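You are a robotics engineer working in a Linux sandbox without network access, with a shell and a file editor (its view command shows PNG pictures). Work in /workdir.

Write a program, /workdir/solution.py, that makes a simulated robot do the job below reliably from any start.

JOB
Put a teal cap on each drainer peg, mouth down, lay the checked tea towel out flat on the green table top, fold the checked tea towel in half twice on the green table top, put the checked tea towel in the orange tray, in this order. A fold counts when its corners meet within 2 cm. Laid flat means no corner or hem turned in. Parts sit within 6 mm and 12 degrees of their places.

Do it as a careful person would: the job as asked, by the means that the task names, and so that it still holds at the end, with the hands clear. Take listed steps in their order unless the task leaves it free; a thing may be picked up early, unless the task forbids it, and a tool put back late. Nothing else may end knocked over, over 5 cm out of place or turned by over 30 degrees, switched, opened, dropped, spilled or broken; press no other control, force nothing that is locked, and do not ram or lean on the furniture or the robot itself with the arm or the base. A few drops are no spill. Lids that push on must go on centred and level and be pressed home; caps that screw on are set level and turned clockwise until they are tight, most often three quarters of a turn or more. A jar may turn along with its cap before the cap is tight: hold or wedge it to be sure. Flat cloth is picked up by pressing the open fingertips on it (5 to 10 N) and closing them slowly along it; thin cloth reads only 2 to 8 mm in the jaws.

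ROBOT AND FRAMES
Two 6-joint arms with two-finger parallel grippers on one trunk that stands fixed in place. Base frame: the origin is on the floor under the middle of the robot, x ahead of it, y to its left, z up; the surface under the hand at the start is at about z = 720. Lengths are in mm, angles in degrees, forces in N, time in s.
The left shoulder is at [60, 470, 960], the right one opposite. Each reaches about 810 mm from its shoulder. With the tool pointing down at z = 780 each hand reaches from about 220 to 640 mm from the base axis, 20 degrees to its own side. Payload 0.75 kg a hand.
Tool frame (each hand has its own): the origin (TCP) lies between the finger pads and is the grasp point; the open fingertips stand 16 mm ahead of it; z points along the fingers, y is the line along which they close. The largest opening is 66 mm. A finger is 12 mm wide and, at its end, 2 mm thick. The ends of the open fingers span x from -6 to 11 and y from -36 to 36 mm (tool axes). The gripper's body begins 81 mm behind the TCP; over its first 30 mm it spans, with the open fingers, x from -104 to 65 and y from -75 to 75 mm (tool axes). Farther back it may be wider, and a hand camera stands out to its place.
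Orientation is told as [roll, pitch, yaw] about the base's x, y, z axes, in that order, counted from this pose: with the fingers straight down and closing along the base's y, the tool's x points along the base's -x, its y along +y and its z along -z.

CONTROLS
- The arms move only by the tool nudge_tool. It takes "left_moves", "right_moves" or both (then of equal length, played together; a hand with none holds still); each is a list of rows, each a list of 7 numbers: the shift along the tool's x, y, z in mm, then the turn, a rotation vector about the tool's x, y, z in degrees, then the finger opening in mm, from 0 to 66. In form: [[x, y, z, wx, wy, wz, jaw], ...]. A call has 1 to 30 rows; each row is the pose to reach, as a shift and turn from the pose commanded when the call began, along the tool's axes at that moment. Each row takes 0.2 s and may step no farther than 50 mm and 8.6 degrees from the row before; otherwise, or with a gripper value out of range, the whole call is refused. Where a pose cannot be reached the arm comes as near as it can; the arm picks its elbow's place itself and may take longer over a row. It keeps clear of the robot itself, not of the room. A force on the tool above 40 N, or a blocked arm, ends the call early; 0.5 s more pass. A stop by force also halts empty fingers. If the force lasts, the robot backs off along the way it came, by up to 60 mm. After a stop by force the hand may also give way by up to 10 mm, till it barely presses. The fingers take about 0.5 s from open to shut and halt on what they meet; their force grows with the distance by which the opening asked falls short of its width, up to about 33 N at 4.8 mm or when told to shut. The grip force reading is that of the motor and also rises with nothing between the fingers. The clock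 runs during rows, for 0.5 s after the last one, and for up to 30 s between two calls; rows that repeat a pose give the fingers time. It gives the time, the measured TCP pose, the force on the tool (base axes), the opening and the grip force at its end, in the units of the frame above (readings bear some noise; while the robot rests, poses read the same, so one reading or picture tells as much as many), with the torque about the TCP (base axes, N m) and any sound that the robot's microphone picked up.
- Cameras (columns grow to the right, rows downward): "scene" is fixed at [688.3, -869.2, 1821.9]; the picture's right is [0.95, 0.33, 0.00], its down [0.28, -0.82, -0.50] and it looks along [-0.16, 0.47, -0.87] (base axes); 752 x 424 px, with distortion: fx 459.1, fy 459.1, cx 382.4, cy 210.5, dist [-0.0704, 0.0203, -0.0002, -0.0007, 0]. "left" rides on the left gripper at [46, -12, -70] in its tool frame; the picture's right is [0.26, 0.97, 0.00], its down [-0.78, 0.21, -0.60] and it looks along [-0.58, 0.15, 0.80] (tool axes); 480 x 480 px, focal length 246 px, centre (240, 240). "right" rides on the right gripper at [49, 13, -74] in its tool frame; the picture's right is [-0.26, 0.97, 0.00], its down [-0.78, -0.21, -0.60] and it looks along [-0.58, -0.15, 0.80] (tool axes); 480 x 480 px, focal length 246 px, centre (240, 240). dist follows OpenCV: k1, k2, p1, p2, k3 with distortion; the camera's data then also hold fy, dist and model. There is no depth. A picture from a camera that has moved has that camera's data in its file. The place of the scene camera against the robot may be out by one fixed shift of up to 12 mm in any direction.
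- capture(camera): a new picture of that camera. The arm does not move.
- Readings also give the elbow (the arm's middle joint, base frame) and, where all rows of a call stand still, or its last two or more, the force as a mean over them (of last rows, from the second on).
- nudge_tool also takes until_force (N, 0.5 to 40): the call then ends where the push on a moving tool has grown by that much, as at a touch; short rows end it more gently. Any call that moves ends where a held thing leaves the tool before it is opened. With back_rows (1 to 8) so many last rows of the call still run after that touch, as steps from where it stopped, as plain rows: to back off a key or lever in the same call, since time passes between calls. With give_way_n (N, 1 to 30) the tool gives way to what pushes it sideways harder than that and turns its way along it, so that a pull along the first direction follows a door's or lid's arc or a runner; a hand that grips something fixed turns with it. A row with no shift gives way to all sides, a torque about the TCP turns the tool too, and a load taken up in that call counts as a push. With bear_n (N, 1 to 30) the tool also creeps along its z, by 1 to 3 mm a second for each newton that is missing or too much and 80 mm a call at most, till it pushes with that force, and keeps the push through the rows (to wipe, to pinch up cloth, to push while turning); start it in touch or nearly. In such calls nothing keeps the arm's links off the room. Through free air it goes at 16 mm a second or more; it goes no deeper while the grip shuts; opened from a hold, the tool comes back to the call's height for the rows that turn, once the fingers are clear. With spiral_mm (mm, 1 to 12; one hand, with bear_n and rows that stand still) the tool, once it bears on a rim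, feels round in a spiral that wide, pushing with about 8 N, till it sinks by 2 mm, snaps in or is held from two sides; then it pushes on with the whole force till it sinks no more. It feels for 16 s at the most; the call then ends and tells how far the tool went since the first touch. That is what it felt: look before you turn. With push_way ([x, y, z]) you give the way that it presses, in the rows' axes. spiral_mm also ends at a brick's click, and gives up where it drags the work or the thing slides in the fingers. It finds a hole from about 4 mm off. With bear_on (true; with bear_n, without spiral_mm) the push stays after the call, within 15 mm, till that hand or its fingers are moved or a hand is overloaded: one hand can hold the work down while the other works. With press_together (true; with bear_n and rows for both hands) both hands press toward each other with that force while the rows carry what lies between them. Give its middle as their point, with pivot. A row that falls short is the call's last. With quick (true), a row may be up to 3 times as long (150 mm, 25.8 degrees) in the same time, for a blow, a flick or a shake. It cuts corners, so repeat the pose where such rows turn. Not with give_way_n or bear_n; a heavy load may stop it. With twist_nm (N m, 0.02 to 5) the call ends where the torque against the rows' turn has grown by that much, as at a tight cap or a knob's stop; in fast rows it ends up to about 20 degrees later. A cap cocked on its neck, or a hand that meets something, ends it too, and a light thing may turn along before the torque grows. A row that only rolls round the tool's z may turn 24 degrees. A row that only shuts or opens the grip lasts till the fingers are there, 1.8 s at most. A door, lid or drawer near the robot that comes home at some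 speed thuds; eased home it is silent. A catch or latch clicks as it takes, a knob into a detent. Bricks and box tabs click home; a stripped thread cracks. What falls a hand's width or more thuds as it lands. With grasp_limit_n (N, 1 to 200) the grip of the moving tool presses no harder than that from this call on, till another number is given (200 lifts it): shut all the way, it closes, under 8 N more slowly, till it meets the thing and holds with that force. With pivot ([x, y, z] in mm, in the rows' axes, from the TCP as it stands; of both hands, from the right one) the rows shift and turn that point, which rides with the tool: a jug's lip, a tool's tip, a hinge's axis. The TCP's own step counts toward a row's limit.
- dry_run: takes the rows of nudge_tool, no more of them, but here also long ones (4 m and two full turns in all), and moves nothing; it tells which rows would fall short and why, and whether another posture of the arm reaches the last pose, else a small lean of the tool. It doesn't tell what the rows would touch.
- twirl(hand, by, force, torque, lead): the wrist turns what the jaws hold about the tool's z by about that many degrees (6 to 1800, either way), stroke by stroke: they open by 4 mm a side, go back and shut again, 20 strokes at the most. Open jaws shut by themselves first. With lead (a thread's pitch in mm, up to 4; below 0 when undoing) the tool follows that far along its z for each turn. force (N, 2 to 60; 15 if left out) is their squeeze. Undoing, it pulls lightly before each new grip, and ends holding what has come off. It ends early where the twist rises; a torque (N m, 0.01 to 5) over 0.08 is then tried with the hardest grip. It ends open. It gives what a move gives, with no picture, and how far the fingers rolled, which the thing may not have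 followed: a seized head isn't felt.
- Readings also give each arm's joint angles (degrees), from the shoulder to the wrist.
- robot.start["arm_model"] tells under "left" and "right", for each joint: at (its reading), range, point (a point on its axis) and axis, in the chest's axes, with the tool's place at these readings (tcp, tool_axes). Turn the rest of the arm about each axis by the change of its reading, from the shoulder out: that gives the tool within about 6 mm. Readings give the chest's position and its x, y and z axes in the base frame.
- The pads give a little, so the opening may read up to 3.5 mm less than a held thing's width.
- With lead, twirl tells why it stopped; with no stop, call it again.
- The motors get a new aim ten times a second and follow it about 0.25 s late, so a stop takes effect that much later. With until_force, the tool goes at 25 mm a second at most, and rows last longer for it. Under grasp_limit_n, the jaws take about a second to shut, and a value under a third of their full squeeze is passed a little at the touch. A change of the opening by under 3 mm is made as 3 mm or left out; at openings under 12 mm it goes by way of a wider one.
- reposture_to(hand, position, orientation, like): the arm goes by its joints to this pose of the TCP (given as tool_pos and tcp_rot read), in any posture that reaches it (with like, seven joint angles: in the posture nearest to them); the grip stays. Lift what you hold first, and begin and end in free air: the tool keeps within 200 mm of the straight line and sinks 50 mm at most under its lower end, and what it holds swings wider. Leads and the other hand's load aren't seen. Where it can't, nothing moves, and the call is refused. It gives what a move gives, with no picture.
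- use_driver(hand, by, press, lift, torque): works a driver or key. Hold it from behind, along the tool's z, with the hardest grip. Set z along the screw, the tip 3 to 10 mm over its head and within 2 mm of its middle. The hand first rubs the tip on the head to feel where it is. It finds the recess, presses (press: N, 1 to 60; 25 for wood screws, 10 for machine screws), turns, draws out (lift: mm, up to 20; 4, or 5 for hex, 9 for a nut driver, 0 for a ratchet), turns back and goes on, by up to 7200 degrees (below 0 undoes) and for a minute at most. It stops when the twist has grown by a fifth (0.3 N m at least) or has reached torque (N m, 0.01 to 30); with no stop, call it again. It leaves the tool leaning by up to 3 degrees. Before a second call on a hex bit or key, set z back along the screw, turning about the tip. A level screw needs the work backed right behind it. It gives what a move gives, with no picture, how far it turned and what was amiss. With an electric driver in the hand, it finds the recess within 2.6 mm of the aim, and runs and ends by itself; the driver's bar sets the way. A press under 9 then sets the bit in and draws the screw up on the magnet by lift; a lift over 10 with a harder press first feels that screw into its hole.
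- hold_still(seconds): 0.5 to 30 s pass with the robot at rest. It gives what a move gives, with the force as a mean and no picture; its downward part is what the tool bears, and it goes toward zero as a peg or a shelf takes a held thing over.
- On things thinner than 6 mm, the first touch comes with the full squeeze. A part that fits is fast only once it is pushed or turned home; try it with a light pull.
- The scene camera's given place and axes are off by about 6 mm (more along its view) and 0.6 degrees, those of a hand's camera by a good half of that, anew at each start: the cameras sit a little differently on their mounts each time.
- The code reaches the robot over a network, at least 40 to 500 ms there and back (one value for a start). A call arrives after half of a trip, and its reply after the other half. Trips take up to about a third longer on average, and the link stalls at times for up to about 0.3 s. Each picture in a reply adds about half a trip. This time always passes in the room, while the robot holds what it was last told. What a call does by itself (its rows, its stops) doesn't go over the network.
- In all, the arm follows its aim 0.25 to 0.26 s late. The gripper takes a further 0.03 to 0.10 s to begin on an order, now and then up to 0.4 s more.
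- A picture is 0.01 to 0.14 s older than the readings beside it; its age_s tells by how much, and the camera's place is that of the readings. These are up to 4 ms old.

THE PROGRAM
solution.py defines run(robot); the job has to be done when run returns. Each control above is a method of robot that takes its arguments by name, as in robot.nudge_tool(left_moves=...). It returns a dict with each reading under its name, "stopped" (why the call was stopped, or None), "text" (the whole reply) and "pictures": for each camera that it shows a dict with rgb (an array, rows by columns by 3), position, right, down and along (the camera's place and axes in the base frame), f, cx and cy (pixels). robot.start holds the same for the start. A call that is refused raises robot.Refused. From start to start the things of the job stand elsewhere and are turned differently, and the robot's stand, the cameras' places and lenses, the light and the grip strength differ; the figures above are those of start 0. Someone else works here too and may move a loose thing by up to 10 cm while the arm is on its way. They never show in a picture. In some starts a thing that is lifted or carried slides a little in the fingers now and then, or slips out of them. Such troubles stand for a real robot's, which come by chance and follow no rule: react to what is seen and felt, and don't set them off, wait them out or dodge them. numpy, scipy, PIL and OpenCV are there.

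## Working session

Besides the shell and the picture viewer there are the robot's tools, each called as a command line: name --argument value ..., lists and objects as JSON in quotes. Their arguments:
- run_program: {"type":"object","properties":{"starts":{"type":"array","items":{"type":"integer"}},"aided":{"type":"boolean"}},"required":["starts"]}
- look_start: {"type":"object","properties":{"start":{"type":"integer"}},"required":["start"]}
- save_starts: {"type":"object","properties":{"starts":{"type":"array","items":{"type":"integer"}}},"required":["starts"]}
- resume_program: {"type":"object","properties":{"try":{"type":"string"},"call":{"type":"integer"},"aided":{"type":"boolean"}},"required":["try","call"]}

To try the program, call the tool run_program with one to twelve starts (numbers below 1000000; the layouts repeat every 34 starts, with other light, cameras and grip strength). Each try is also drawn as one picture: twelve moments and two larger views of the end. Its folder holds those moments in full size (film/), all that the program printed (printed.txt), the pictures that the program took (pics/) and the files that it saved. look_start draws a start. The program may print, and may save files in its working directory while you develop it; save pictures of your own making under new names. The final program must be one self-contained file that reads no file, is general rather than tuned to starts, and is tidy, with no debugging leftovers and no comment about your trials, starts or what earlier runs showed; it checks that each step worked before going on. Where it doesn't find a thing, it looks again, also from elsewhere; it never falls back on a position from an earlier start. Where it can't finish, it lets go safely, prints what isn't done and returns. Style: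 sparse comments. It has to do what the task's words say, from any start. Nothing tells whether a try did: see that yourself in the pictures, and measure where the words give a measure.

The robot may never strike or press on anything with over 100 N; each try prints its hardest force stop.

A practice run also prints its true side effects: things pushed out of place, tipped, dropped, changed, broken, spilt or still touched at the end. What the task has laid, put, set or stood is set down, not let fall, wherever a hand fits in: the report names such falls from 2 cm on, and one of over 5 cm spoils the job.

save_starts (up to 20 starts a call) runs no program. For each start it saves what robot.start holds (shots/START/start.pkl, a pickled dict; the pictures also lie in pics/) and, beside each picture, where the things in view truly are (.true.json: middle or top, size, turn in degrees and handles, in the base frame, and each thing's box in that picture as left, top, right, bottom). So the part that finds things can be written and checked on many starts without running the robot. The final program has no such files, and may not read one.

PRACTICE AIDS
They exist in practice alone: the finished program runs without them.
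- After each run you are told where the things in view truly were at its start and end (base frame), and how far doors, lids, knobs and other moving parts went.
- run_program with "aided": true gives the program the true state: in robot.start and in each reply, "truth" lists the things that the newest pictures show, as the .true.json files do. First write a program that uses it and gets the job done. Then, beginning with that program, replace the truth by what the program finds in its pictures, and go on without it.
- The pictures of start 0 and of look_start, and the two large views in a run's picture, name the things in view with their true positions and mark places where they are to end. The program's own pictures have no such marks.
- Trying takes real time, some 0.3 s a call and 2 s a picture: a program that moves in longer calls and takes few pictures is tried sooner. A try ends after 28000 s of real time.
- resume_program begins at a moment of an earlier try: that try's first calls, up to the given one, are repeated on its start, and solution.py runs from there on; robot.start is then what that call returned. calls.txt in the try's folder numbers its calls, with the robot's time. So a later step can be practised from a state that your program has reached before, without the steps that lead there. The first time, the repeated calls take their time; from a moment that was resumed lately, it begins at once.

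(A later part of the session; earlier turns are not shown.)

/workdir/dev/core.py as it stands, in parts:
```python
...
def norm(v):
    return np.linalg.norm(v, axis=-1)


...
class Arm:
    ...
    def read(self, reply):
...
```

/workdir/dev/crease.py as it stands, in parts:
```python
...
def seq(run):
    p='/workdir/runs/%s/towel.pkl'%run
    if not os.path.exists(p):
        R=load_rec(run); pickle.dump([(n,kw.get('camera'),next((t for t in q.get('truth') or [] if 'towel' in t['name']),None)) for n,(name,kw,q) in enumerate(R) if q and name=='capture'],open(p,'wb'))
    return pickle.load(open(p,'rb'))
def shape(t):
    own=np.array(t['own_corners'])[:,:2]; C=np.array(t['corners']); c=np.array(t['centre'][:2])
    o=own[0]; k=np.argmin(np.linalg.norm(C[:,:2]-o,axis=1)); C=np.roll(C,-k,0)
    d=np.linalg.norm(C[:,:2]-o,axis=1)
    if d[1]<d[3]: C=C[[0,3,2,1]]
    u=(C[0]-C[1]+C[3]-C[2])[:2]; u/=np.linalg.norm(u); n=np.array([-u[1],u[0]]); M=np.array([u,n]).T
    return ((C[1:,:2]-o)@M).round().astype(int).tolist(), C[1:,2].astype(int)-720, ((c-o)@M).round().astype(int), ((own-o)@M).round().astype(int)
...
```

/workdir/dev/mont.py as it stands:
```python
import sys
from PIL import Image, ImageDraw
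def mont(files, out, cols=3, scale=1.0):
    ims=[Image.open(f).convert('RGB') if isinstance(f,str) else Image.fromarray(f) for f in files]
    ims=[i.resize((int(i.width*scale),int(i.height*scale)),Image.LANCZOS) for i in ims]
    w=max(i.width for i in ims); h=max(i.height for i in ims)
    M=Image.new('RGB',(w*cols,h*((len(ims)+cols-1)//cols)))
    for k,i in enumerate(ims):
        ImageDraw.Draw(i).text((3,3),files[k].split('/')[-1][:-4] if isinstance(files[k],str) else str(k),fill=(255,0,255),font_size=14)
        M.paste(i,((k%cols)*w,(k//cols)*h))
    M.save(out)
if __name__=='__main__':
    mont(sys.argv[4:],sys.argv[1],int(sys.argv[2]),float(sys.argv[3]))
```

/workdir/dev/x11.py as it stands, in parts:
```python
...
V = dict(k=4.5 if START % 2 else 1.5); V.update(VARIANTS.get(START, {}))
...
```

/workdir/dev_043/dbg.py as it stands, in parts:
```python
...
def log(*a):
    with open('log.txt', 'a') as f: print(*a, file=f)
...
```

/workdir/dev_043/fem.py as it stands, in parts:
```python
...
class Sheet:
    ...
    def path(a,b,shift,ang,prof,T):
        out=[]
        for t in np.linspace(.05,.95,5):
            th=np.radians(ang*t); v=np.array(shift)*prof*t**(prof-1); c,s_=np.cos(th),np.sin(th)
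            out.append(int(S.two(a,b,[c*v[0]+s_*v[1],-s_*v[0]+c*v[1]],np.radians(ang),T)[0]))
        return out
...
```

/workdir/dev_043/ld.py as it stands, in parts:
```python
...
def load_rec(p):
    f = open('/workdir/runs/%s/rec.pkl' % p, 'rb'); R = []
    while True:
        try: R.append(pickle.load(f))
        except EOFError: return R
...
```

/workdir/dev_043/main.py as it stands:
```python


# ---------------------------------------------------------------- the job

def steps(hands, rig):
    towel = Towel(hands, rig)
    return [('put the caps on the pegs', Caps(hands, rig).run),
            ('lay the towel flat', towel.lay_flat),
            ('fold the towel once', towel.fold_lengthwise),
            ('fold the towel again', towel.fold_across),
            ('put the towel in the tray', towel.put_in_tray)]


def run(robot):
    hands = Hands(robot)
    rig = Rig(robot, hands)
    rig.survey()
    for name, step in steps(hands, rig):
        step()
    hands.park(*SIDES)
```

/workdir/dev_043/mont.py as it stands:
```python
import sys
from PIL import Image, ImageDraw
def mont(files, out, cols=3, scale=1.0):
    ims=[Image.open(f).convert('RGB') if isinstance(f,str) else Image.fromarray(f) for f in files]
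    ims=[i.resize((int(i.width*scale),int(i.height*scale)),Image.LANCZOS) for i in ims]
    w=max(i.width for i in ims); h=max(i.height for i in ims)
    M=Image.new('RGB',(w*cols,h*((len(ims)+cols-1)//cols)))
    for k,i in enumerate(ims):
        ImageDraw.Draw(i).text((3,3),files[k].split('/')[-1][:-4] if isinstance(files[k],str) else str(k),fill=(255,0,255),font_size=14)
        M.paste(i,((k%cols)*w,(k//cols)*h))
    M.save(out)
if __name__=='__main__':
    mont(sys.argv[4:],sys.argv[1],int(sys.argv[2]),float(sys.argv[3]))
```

View /workdir/v/tr.png

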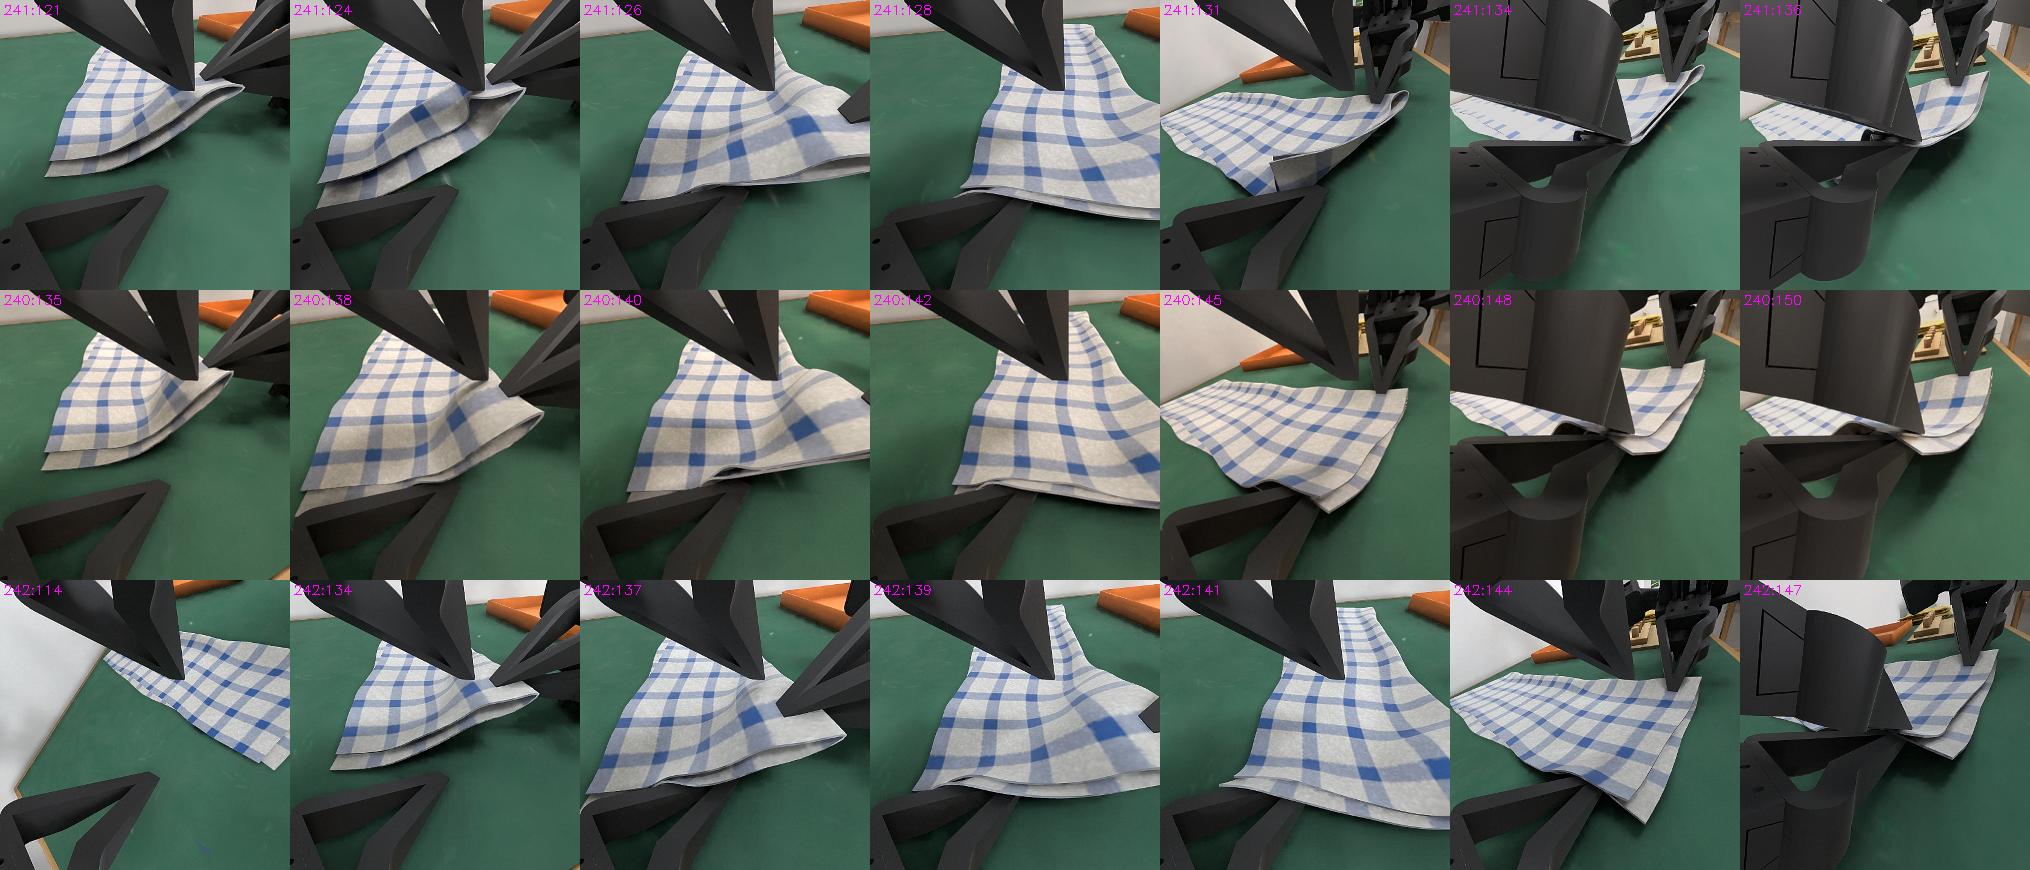

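```bash
cd /workdir && cat > dev/drag.py <<'E'
import sys,glob,re,pickle,os; sys.path.insert(0,'/workdir/dev')
from ld import *
from scipy.spatial.transform import Rotation as Ro
def tip(q,s):
    R=Ro.from_euler('xyz',q[s+'_tcp_rot'],degrees=True).as_matrix()@np.diag([-1,1,-1.]); return np.array(q[s+'_tool_pos'])+R@[3.7,0,16]
rows=[]
for run in sys.argv[1:]:
  for d in sorted(glob.glob('/workdir/runs/%s_start*'%run)):
    L=open(d+'/log.txt').read(); p=d+'/moves.pkl'
    if not os.path.exists(p):
        pickle.dump([(n,kw,{k:v for k,v in q.items() if k!='pictures'}) for n,(name,kw,q) in enumerate(load_rec(d.split('/')[-1])) if q and name=='nudge_tool'],open(p,'wb'))
    M=pickle.load(open(p,'rb'))
    try: n=int(re.findall(r'lifted .* (\d+)\n',L)[-1])
    except: continue
    F=re.findall(r'FOUND.*theta (\S+) corner (\[.*?\]) bend (\[.*?\])',L)[-1]
    th=float(F[0]); u=np.array([np.cos(np.radians(th)),np.sin(np.radians(th))]); B=np.array([u,[-u[1],u[0]]]).T
    M=[m for m in M if m[0]<n]; cl=[m for m in M if 'grasp_limit_n' in m[1]]; r0=[m for m in cl if 'right_moves' in m[1]][-1]; l0=cl[-1]
    both=[m for m in M if r0[0]<m[0]<l0[0] and 'left_moves' in m[1] and 'right_moves' in m[1]]
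    o=tip(r0[2],'right')
    f=lambda q,s:np.r_[(tip(q,s)-o)[:2]@B,(tip(q,s)-o)[2]].round().astype(int).tolist()
    lead=eval(re.findall(r'lead .* (\[\[.*\]\])\n',L)[-1]); cla=eval(re.findall(r'clamped (\[\[.*\]\])',L)[-1]); cr=eval(re.findall(r'raised (\[\[.*\]\])',L)[-1])
    rows.append((cla[0][0],run,d.split('start')[1],'th',th,'c',F[1],'b',F[2],'raised',cr[0][:2],'lead',lead[0][0],'R',f(both[0][2],'right'),f(both[-2][2],'right'),f(l0[2],'right'),'L',f(both[3][2],'left')[:2],f(both[4][2],'left')[:2],f(l0[2],'left')[:2]))
for r in sorted(rows): print(*r)
E
export OMP_NUM_THREADS=1; python3 dev/drag.py 059 060 061 062 | sed 's/, /,/g'
```

```text
1 060 221 th -21.0 c [2,1] b [8,-149] raised [-3,-3] lead 1 R [9,16,41] [-1,-2,-2] [-1,0,0] L [-6,88] [-10,98] [-22,124]
1 061 235 th -20.0 c [2,3] b [8,-153] raised [-5,-4] lead 0 R [11,14,39] [-3,-2,-3] [-3,0,-1] L [7,92] [-2,95] [-17,121]
1 062 242 th -20.0 c [3,1] b [7,-147] raised [-4,0] lead 0 R [3,11,38] [0,-2,-2] [-1,-1,-1] L [55,88] [45,91] [28,113]
2 059 217 th -20.0 c [4,2] b [4,-152] raised [-4,-3] lead 2 R [3,15,36] [0,0,-4] [0,1,-3] L [29,94] [25,99] [12,122]
3 059 212 th -20.0 c [-4,0] b [-3,-156] raised [-4,-6] lead 2 R [8,8,42] [-2,1,-2] [-1,0,-1] L [14,95] [18,95] [5,114]
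3 060 217 th -20.0 c [5,1] b [2,-149] raised [-5,-3] lead 2 R [3,16,36] [0,-1,-4] [0,0,-2] L [29,91] [28,99] [15,124]
3 062 246 th -20.0 c [-3,-2] b [-3,-157] raised [-4,-3] lead 1 R [7,8,40] [-2,-2,-2] [-2,-1,0] L [14,95] [18,96] [8,115]
3 062 247 th -22.0 c [-2,-1] b [1,-148] raised [-5,-3] lead 1 R [8,10,38] [0,-1,-6] [0,1,-4] L [25,80] [27,86] [15,108]
5 060 215 th -20.0 c [0,1] b [3,-148] raised [-4,-1] lead 4 R [7,14,40] [-1,-1,-2] [-1,0,-1] L [32,101] [32,105] [19,125]
5 061 226 th -21.0 c [-1,2] b [3,-152] raised [-2,-2] lead 4 R [9,13,39] [0,1,-3] [-1,1,-2] L [31,98] [29,99] [15,118]
6 060 223 th -21.0 c [-1,-2] b [1,-151] raised [-2,-2] lead 3 R [11,13,40] [-1,-2,-3] [-1,0,-1] L [6,84] [3,90] [-11,114]
7 059 221 th -19.0 c [3,1] b [7,-153] raised [-1,-1] lead 6 R [10,16,39] [0,-1,-3] [-1,1,-1] L [-7,90] [-12,100] [-25,125]
7 059 223 th -21.0 c [-2,-1] b [2,-147] raised [-3,0] lead 3 R [11,14,40] [-1,-1,-4] [-1,0,-2] L [7,79] [3,86] [-10,110]
7 060 214 th -22.0 c [0,1] b [4,-152] raised [-2,-2] lead 5 R [9,13,40] [-1,0,-5] [-2,-1,-5] L [1,82] [-2,87] [-17,108]
7 060 218 th -19.0 c [-1,1] b [4,-151] raised [-2,-5] lead 4 R [7,13,41] [-1,-1,0] [-1,0,1] L [28,105] [25,102] [10,122]
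7 060 222 th -20.0 c [2,3] b [8,-149] raised [-3,-1] lead 5 R [9,13,38] [0,0,-3] [-1,2,-1] L [18,100] [16,99] [2,117]
7 062 237 th -20.0 c [-2,1] b [1,-153] raised [-3,-1] lead 5 R [13,15,43] [0,2,-1] [-2,2,-1] L [-9,94] [-11,98] [-20,120]
7 062 238 th -20.0 c [4,1] b [8,-151] raised [-2,-2] lead 6 R [9,14,39] [0,1,-3] [-1,1,-2] L [13,83] [5,90] [-11,116]
7 062 239 th -20.0 c [2,2] b [5,-153] raised [-3,-1] lead 5 R [11,13,40] [-3,0,-5] [-3,1,-3] L [1,96] [-1,97] [-14,118]
7 062 243 th -19.0 c [-2,1] b [6,-156] raised [-2,-2] lead 3 R [6,11,35] [-1,-1,-3] [-1,1,-1] L [21,104] [23,104] [11,122]
8 059 214 th -20.0 c [0,1] b [3,-149] raised [-2,-2] lead 6 R [9,11,42] [-3,0,-2] [-3,1,-2] L [4,83] [1,85] [-10,108]
8 059 216 th -20.0 c [2,1] b [4,-154] raised [-1,0] lead 6 R [7,13,32] [2,0,-5] [1,1,-3] L [16,83] [14,91] [1,117]
8 059 220 th -19.0 c [-1,0] b [3,-155] raised [-3,-3] lead 4 R [4,11,38] [-2,0,-6] [-1,2,-3] L [27,87] [24,89] [12,111]
8 060 212 th -20.0 c [-3,1] b [-1,-155] raised [-3,-2] lead 6 R [6,7,36] [-2,-1,-4] [-1,2,-1] L [7,92] [11,90] [2,112]
8 060 216 th -21.0 c [1,0] b [5,-153] raised [-2,0] lead 8 R [7,15,36] [1,0,-4] [0,1,-2] L [15,87] [13,94] [-2,120]
8 061 224 th -19.0 c [0,3] b [5,-153] raised [-3,-4] lead 4 R [9,12,38] [-2,-2,-4] [-2,0,-2] L [12,91] [11,91] [1,116]
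8 061 228 th -20.0 c [5,5] b [13,-149] raised [-1,0] lead 6 R [9,15,37] [-1,0,-4] [-1,2,-2] L [8,83] [-3,92] [-16,118]
8 061 234 th -20.0 c [1,1] b [8,-151] raised [-1,-3] lead 2 R [2,10,36] [1,-1,-3] [0,0,-2] L [55,91] [49,92] [33,113]
9 059 215 th -20.0 c [0,1] b [7,-152] raised [-1,0] lead 7 R [8,15,38] [-1,0,-3] [-2,2,0] L [27,105] [23,104] [11,125]
9 059 218 th -18.0 c [-1,2] b [2,-150] raised [-1,0] lead 7 R [8,12,37] [0,-2,-2] [-1,0,-1] L [27,97] [27,100] [13,120]
9 060 213 th -21.0 c [-1,-1] b [2,-154] raised [-1,0] lead 7 R [7,10,36] [0,-1,-5] [0,1,-3] L [24,88] [24,92] [13,116]
9 061 225 th -20.0 c [0,3] b [7,-153] raised [-1,-1] lead 6 R [11,11,39] [-2,1,-5] [-1,2,-3] L [-1,83] [-7,87] [-20,111]
9 061 229 th -20.0 c [2,2] b [7,-151] raised [-1,-3] lead 7 R [7,13,37] [0,1,-5] [-1,0,-5] L [20,99] [18,102] [6,121]
9 061 230 th -19.0 c [-1,0] b [3,-157] raised [-3,-6] lead 6 R [4,10,35] [1,0,-3] [2,1,-3] L [44,95] [40,95] [25,116]
9 061 232 th -19.0 c [0,0] b [5,-156] raised [-1,0] lead 7 R [8,12,39] [-1,1,-4] [-2,-1,-4] L [0,77] [-7,84] [-21,110]
9 062 244 th -22.0 c [-1,0] b [8,-154] raised [-1,1] lead 7 R [6,12,34] [1,1,-3] [-2,3,-1] L [40,88] [36,93] [23,116]
10 059 222 th -20.0 c [1,3] b [6,-147] raised [-4,0] lead 7 R [13,13,37] [1,0,-5] [0,2,-3] L [18,95] [15,96] [1,116]
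10 060 219 th -19.0 c [1,2] b [7,-155] raised [0,-1] lead 8 R [8,10,35] [-1,0,-3] [-2,2,-2] L [20,111] [18,108] [6,126]
10 060 220 th -19.0 c [0,1] b [6,-154] raised [-1,0] lead 5 R [5,11,39] [-1,1,-3] [-2,0,-3] L [21,86] [19,89] [7,110]
10 062 245 th -20.0 c [-2,1] b [3,-156] raised [-1,-1] lead 7 R [9,13,39] [-2,-1,-3] [-2,1,-1] L [9,106] [11,105] [1,123]
11 059 213 th -21.0 c [-1,0] b [1,-149] raised [-2,-1] lead 9 R [7,12,37] [0,-1,-6] [-1,1,-4] L [22,82] [25,89] [11,109]
11 059 219 th -18.0 c [1,3] b [8,-155] raised [-1,-1] lead 8 R [10,11,39] [-1,0,-2] [-1,2,-1] L [22,110] [18,105] [6,125]
11 061 233 th -20.0 c [0,2] b [7,-147] raised [0,1] lead 9 R [14,14,39] [-1,0,-6] [-1,1,-4] L [-15,83] [-18,90] [-29,113]
12 061 231 th -19.0 c [-1,1] b [6,-154] raised [0,-2] lead 7 R [3,13,35] [-1,0,-5] [-1,1,-3] L [30,97] [35,101] [24,122]
13 061 227 th -19.0 c [2,1] b [9,-154] raised [-1,0] lead 0 R [8,11,36] [2,1,-5] [0,-1,-5] L [5,74] [-3,83] [-16,108]
13 062 236 th -20.0 c [1,1] b [5,-149] raised [0,-1] lead 8 R [5,10,38] [0,-2,-4] [0,0,-2] L [24,83] [24,89] [11,110]
16 062 240 th -20.0 c [2,2] b [8,-149] raised [-1,0] lead 17 R [8,13,36] [0,-1,-6] [0,0,-4] L [30,101] [27,103] [12,120]
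44 062 241 th -20.0 c [-3,0] b [5,-155] raised [-1,-3] lead 57 R [8,12,38] [0,3,-2] [-1,2,-3] L [24,108] [27,104] [15,118]
```

```bash
cd /workdir && cat > dev/tab3.py <<'E'
import sys; sys.path.insert(0,'/workdir/dev')
from crease import *
H={'046':(8,.75),'059':(8,.75),'060':(16.5,.5),'061':(17.5,.5),'062':(4.5,.9)}
H.update(eval(open('/workdir/dev/holds.txt').read()))
def rel(P,o,u): return (np.array(P)[...,:2]-o[:2])@np.array([u,[-u[1],u[0]]]).T
D=[]
for run in H:
  for d in sorted(glob.glob('/workdir/runs/%s_start*'%run)):
    L=open(d+'/log.txt').read(); S=[s for s in seq(d.split('/')[-1]) if s[2]]
    if '  end [[' not in L: continue
    g=lambda tag:np.array(eval(re.findall(r'  %s (\[\[.*?\]\])'%tag,L)[-1]))
    n=int(re.findall(r'lifted .* (\d+)\n',L)[-1]); F=re.findall(r'FOUND.*theta (\S+) corner (\[.*?\]) bend (\[.*?\])',L)[-1]
    flap=float(re.findall(r'flap (\S+)',L)[-1]); hold=H[run][0]+H[run][1]*flap
    th=float(F[0]); u=np.array([np.cos(np.radians(th)),np.sin(np.radians(th))])
    flat=[s for s in S if s[0]<n and s[1]=='scene'][-1][2]; own=np.array(flat['own_corners']); k=np.argsort(own[:,:2]@u)
    near=rel(flat['corners'],own[k[0]],u); bend=near[np.argmin(near@[1,1])]
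    hi=[s for s in S if s[0]>n][0][2]; own=np.array(hi['own_corners']); R=rel(hi['corners'],own[k[3]],u); e1=R[np.argmin(np.linalg.norm(R-[-5,-153],axis=1))]
    Hh=re.findall(r'high guess (\[.*?\]) found (None|\[.*?\]) end (None|\[.*?\])',L)[-1]
    seen=(-3 if run<'062' else -4) if Hh[2]=='None' else eval(Hh[2])[0]-eval(Hh[1])[0]
    m=re.findall(r"mirror (\[.*?\]) (\{.*\})",L); V=eval(m[-1][1]) if m else {}
    hold+=V.get('c',0)
    eR=(-V['k'] if m else 34-hold)
    eRt=eR+.8*(seen-e1[0])+.8*((eval(F[2])[0]-eval(F[1])[0])-bend[0])
    P=[s for s in S if s[2]['lies_open']<.35 and np.array(s[2]['own_corners'])[:,2].max()<730 and s[2]['centre'][1]>-100 and s[1]=='scene']
    a=shape(P[0][2]); E=np.array(S[-1][2]['own_corners']); gap=np.linalg.norm(E[:,None]-E,axis=-1).max()
    T=np.array(P[0][2]['own_corners']); T2=np.array(P[-1][2]['own_corners']); tg=min(np.linalg.norm(X[:,None]-X,axis=-1).max() for X in (T,T2))
    D.append(dict(run=int(run),s=int(d.split('start')[1]),flap=flap,hold=hold,eR=eR,eRt=eRt,do=g('down')[0,0],di=g('down')[1,0],lo=g('laid')[0,0],li=g('laid')[1,0],lx=g('laid')[0,1],eo=g('end')[0,0],ei=g('end')[1,0],ex=g('end')[0,1],cr=a[0][1][0],mid=a[2][0],gap=gap,tg=tg,w=float(re.findall(r'taken \[\[.*?\]\] (\S+)',L)[-1]),low=run>='061' or (run=='060' and int(d.split('start')[1])>=218),ac=V.get('x',31)))
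X={k:np.array([d[k] for d in D],float) for k in D[0]}
np.set_printoptions(precision=2,suppress=True,linewidth=160)
def reg(y,*cols,sel=None):
    sel=np.ones(len(D),bool) if sel is None else sel
    Y=eval(y,{},X)[sel]; A=np.c_[np.ones(len(D)),np.array([eval(c,{},X) for c in cols]).T][sel]; b=np.linalg.lstsq(A,Y,rcond=None)[0]; s=np.sqrt(((Y-A@b)**2).sum()/(len(Y)-len(b)))
    se=s*np.sqrt(np.diag(np.linalg.inv(A.T@A))); print(y,'=',' '.join('%+.2f(%.2f)%s'%(x,e,c) for x,e,c in zip(b,se,['']+['*(%s)'%c for c in cols])),'sd %.2f'%s,'n',len(Y))
if __name__=='__main__':
    reg('(eo+ei)/2','flap-28','hold-30','eR','low')
    reg('(eo+ei)/2','flap-28','hold-30','eRt','low')
    reg('(eo+ei)/2','flap-28','hold-30','eRt','low','w>5')
    reg('(eo+ei)/2','di+18','eRt','low','w>5')
    reg('(eo+ei)/2','mid+113','low','w>5')
    reg('mid','flap-28','hold-30','eRt','low'); reg('cr','flap-28','hold-30','eRt','low'); reg('lo','flap-28','hold-30','eRt','low'); reg('li','flap-28','hold-30','eRt','low'); reg('lx','flap-28','hold-30','eRt','low')
    reg('ex','lx','w>5','eo+10')
    print('tray ok',(X['gap']<=20).mean(),'table ok',(X['tg']<=20).mean())
E
echo "{}" > dev/holds.txt; export OMP_NUM_THREADS=1; python3 dev/tab3.py
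```

```text
(eo+ei)/2 = -10.14(2.32) +2.17(0.74)*(flap-28) -2.28(0.88)*(hold-30) +0.41(0.36)*(eR) -2.05(2.72)*(low) sd 5.53 n 59
(eo+ei)/2 = -9.18(1.61) +1.87(0.61)*(flap-28) -1.98(0.78)*(hold-30) +0.25(0.21)*(eRt) -3.17(2.06)*(low) sd 5.52 n 59
(eo+ei)/2 = -9.86(1.69) +1.79(0.61)*(flap-28) -1.83(0.78)*(hold-30) +0.25(0.21)*(eRt) -3.02(2.05)*(low) +2.11(1.64)*(w>5) sd 5.49 n 59
(eo+ei)/2 = -8.44(1.27) +1.31(0.23)*(di+18) +0.15(0.17)*(eRt) -3.12(1.51)*(low) +1.10(1.39)*(w>5) sd 4.71 n 59
(eo+ei)/2 = -7.67(0.88) +1.91(0.26)*(mid+113) -3.23(1.19)*(low) +0.31(1.24)*(w>5) sd 4.15 n 59
mid = -113.29(0.63) +0.46(0.24)*(flap-28) -0.58(0.31)*(hold-30) +0.11(0.08)*(eRt) -0.76(0.81)*(low) sd 2.17 n 59
cr = -215.97(1.31) +0.14(0.50)*(flap-28) -0.31(0.63)*(hold-30) +0.10(0.17)*(eRt) -2.25(1.67)*(low) sd 4.48 n 59
lo = +1.84(0.75) +0.71(0.29)*(flap-28) -1.13(0.36)*(hold-30) +0.16(0.10)*(eRt) +0.29(0.96)*(low) sd 2.58 n 59
li = -12.56(0.93) +0.98(0.35)*(flap-28) -1.42(0.45)*(hold-30) +0.03(0.12)*(eRt) +0.07(1.18)*(low) sd 3.18 n 59
lx = -3.51(0.89) -0.67(0.34)*(flap-28) +0.60(0.43)*(hold-30) -0.24(0.12)*(eRt) -2.36(1.14)*(low) sd 3.05 n 59
ex = +9.19(0.91) +0.85(0.14)*(lx) +2.55(0.93)*(w>5) -0.06(0.06)*(eo+10) sd 3.14 n 59
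tray ok 0.7627118644067796 table ok 0.8983050847457628
```

```bash
cd /workdir && wc -l dev/core.py dev/caps.py dev/cloth.py dev/fold.py dev/main.py && cat final.sh b.sh
```

```text
  757 dev/core.py
  245 dev/caps.py
  321 dev/cloth.py
  226 dev/fold.py
   40 dev/main.py
 1589 total
#!/bin/bash
cd /workdir/dev; cat core.py caps.py cloth.py fold.py main.py | grep -v '^ *peek(' > ../solution.py; python3 -m py_compile ../solution.py; python3 -m pyflakes ../solution.py; wc -l ../solution.py; date
#!/bin/bash
cd /workdir; ./build.sh core.py caps.py cloth.py fold.py main.py dbg.py dbg2.py "$@" && python3 -m pyflakes solution.py 2>/dev/null | grep -v "redefinition\|imported but" | head
```

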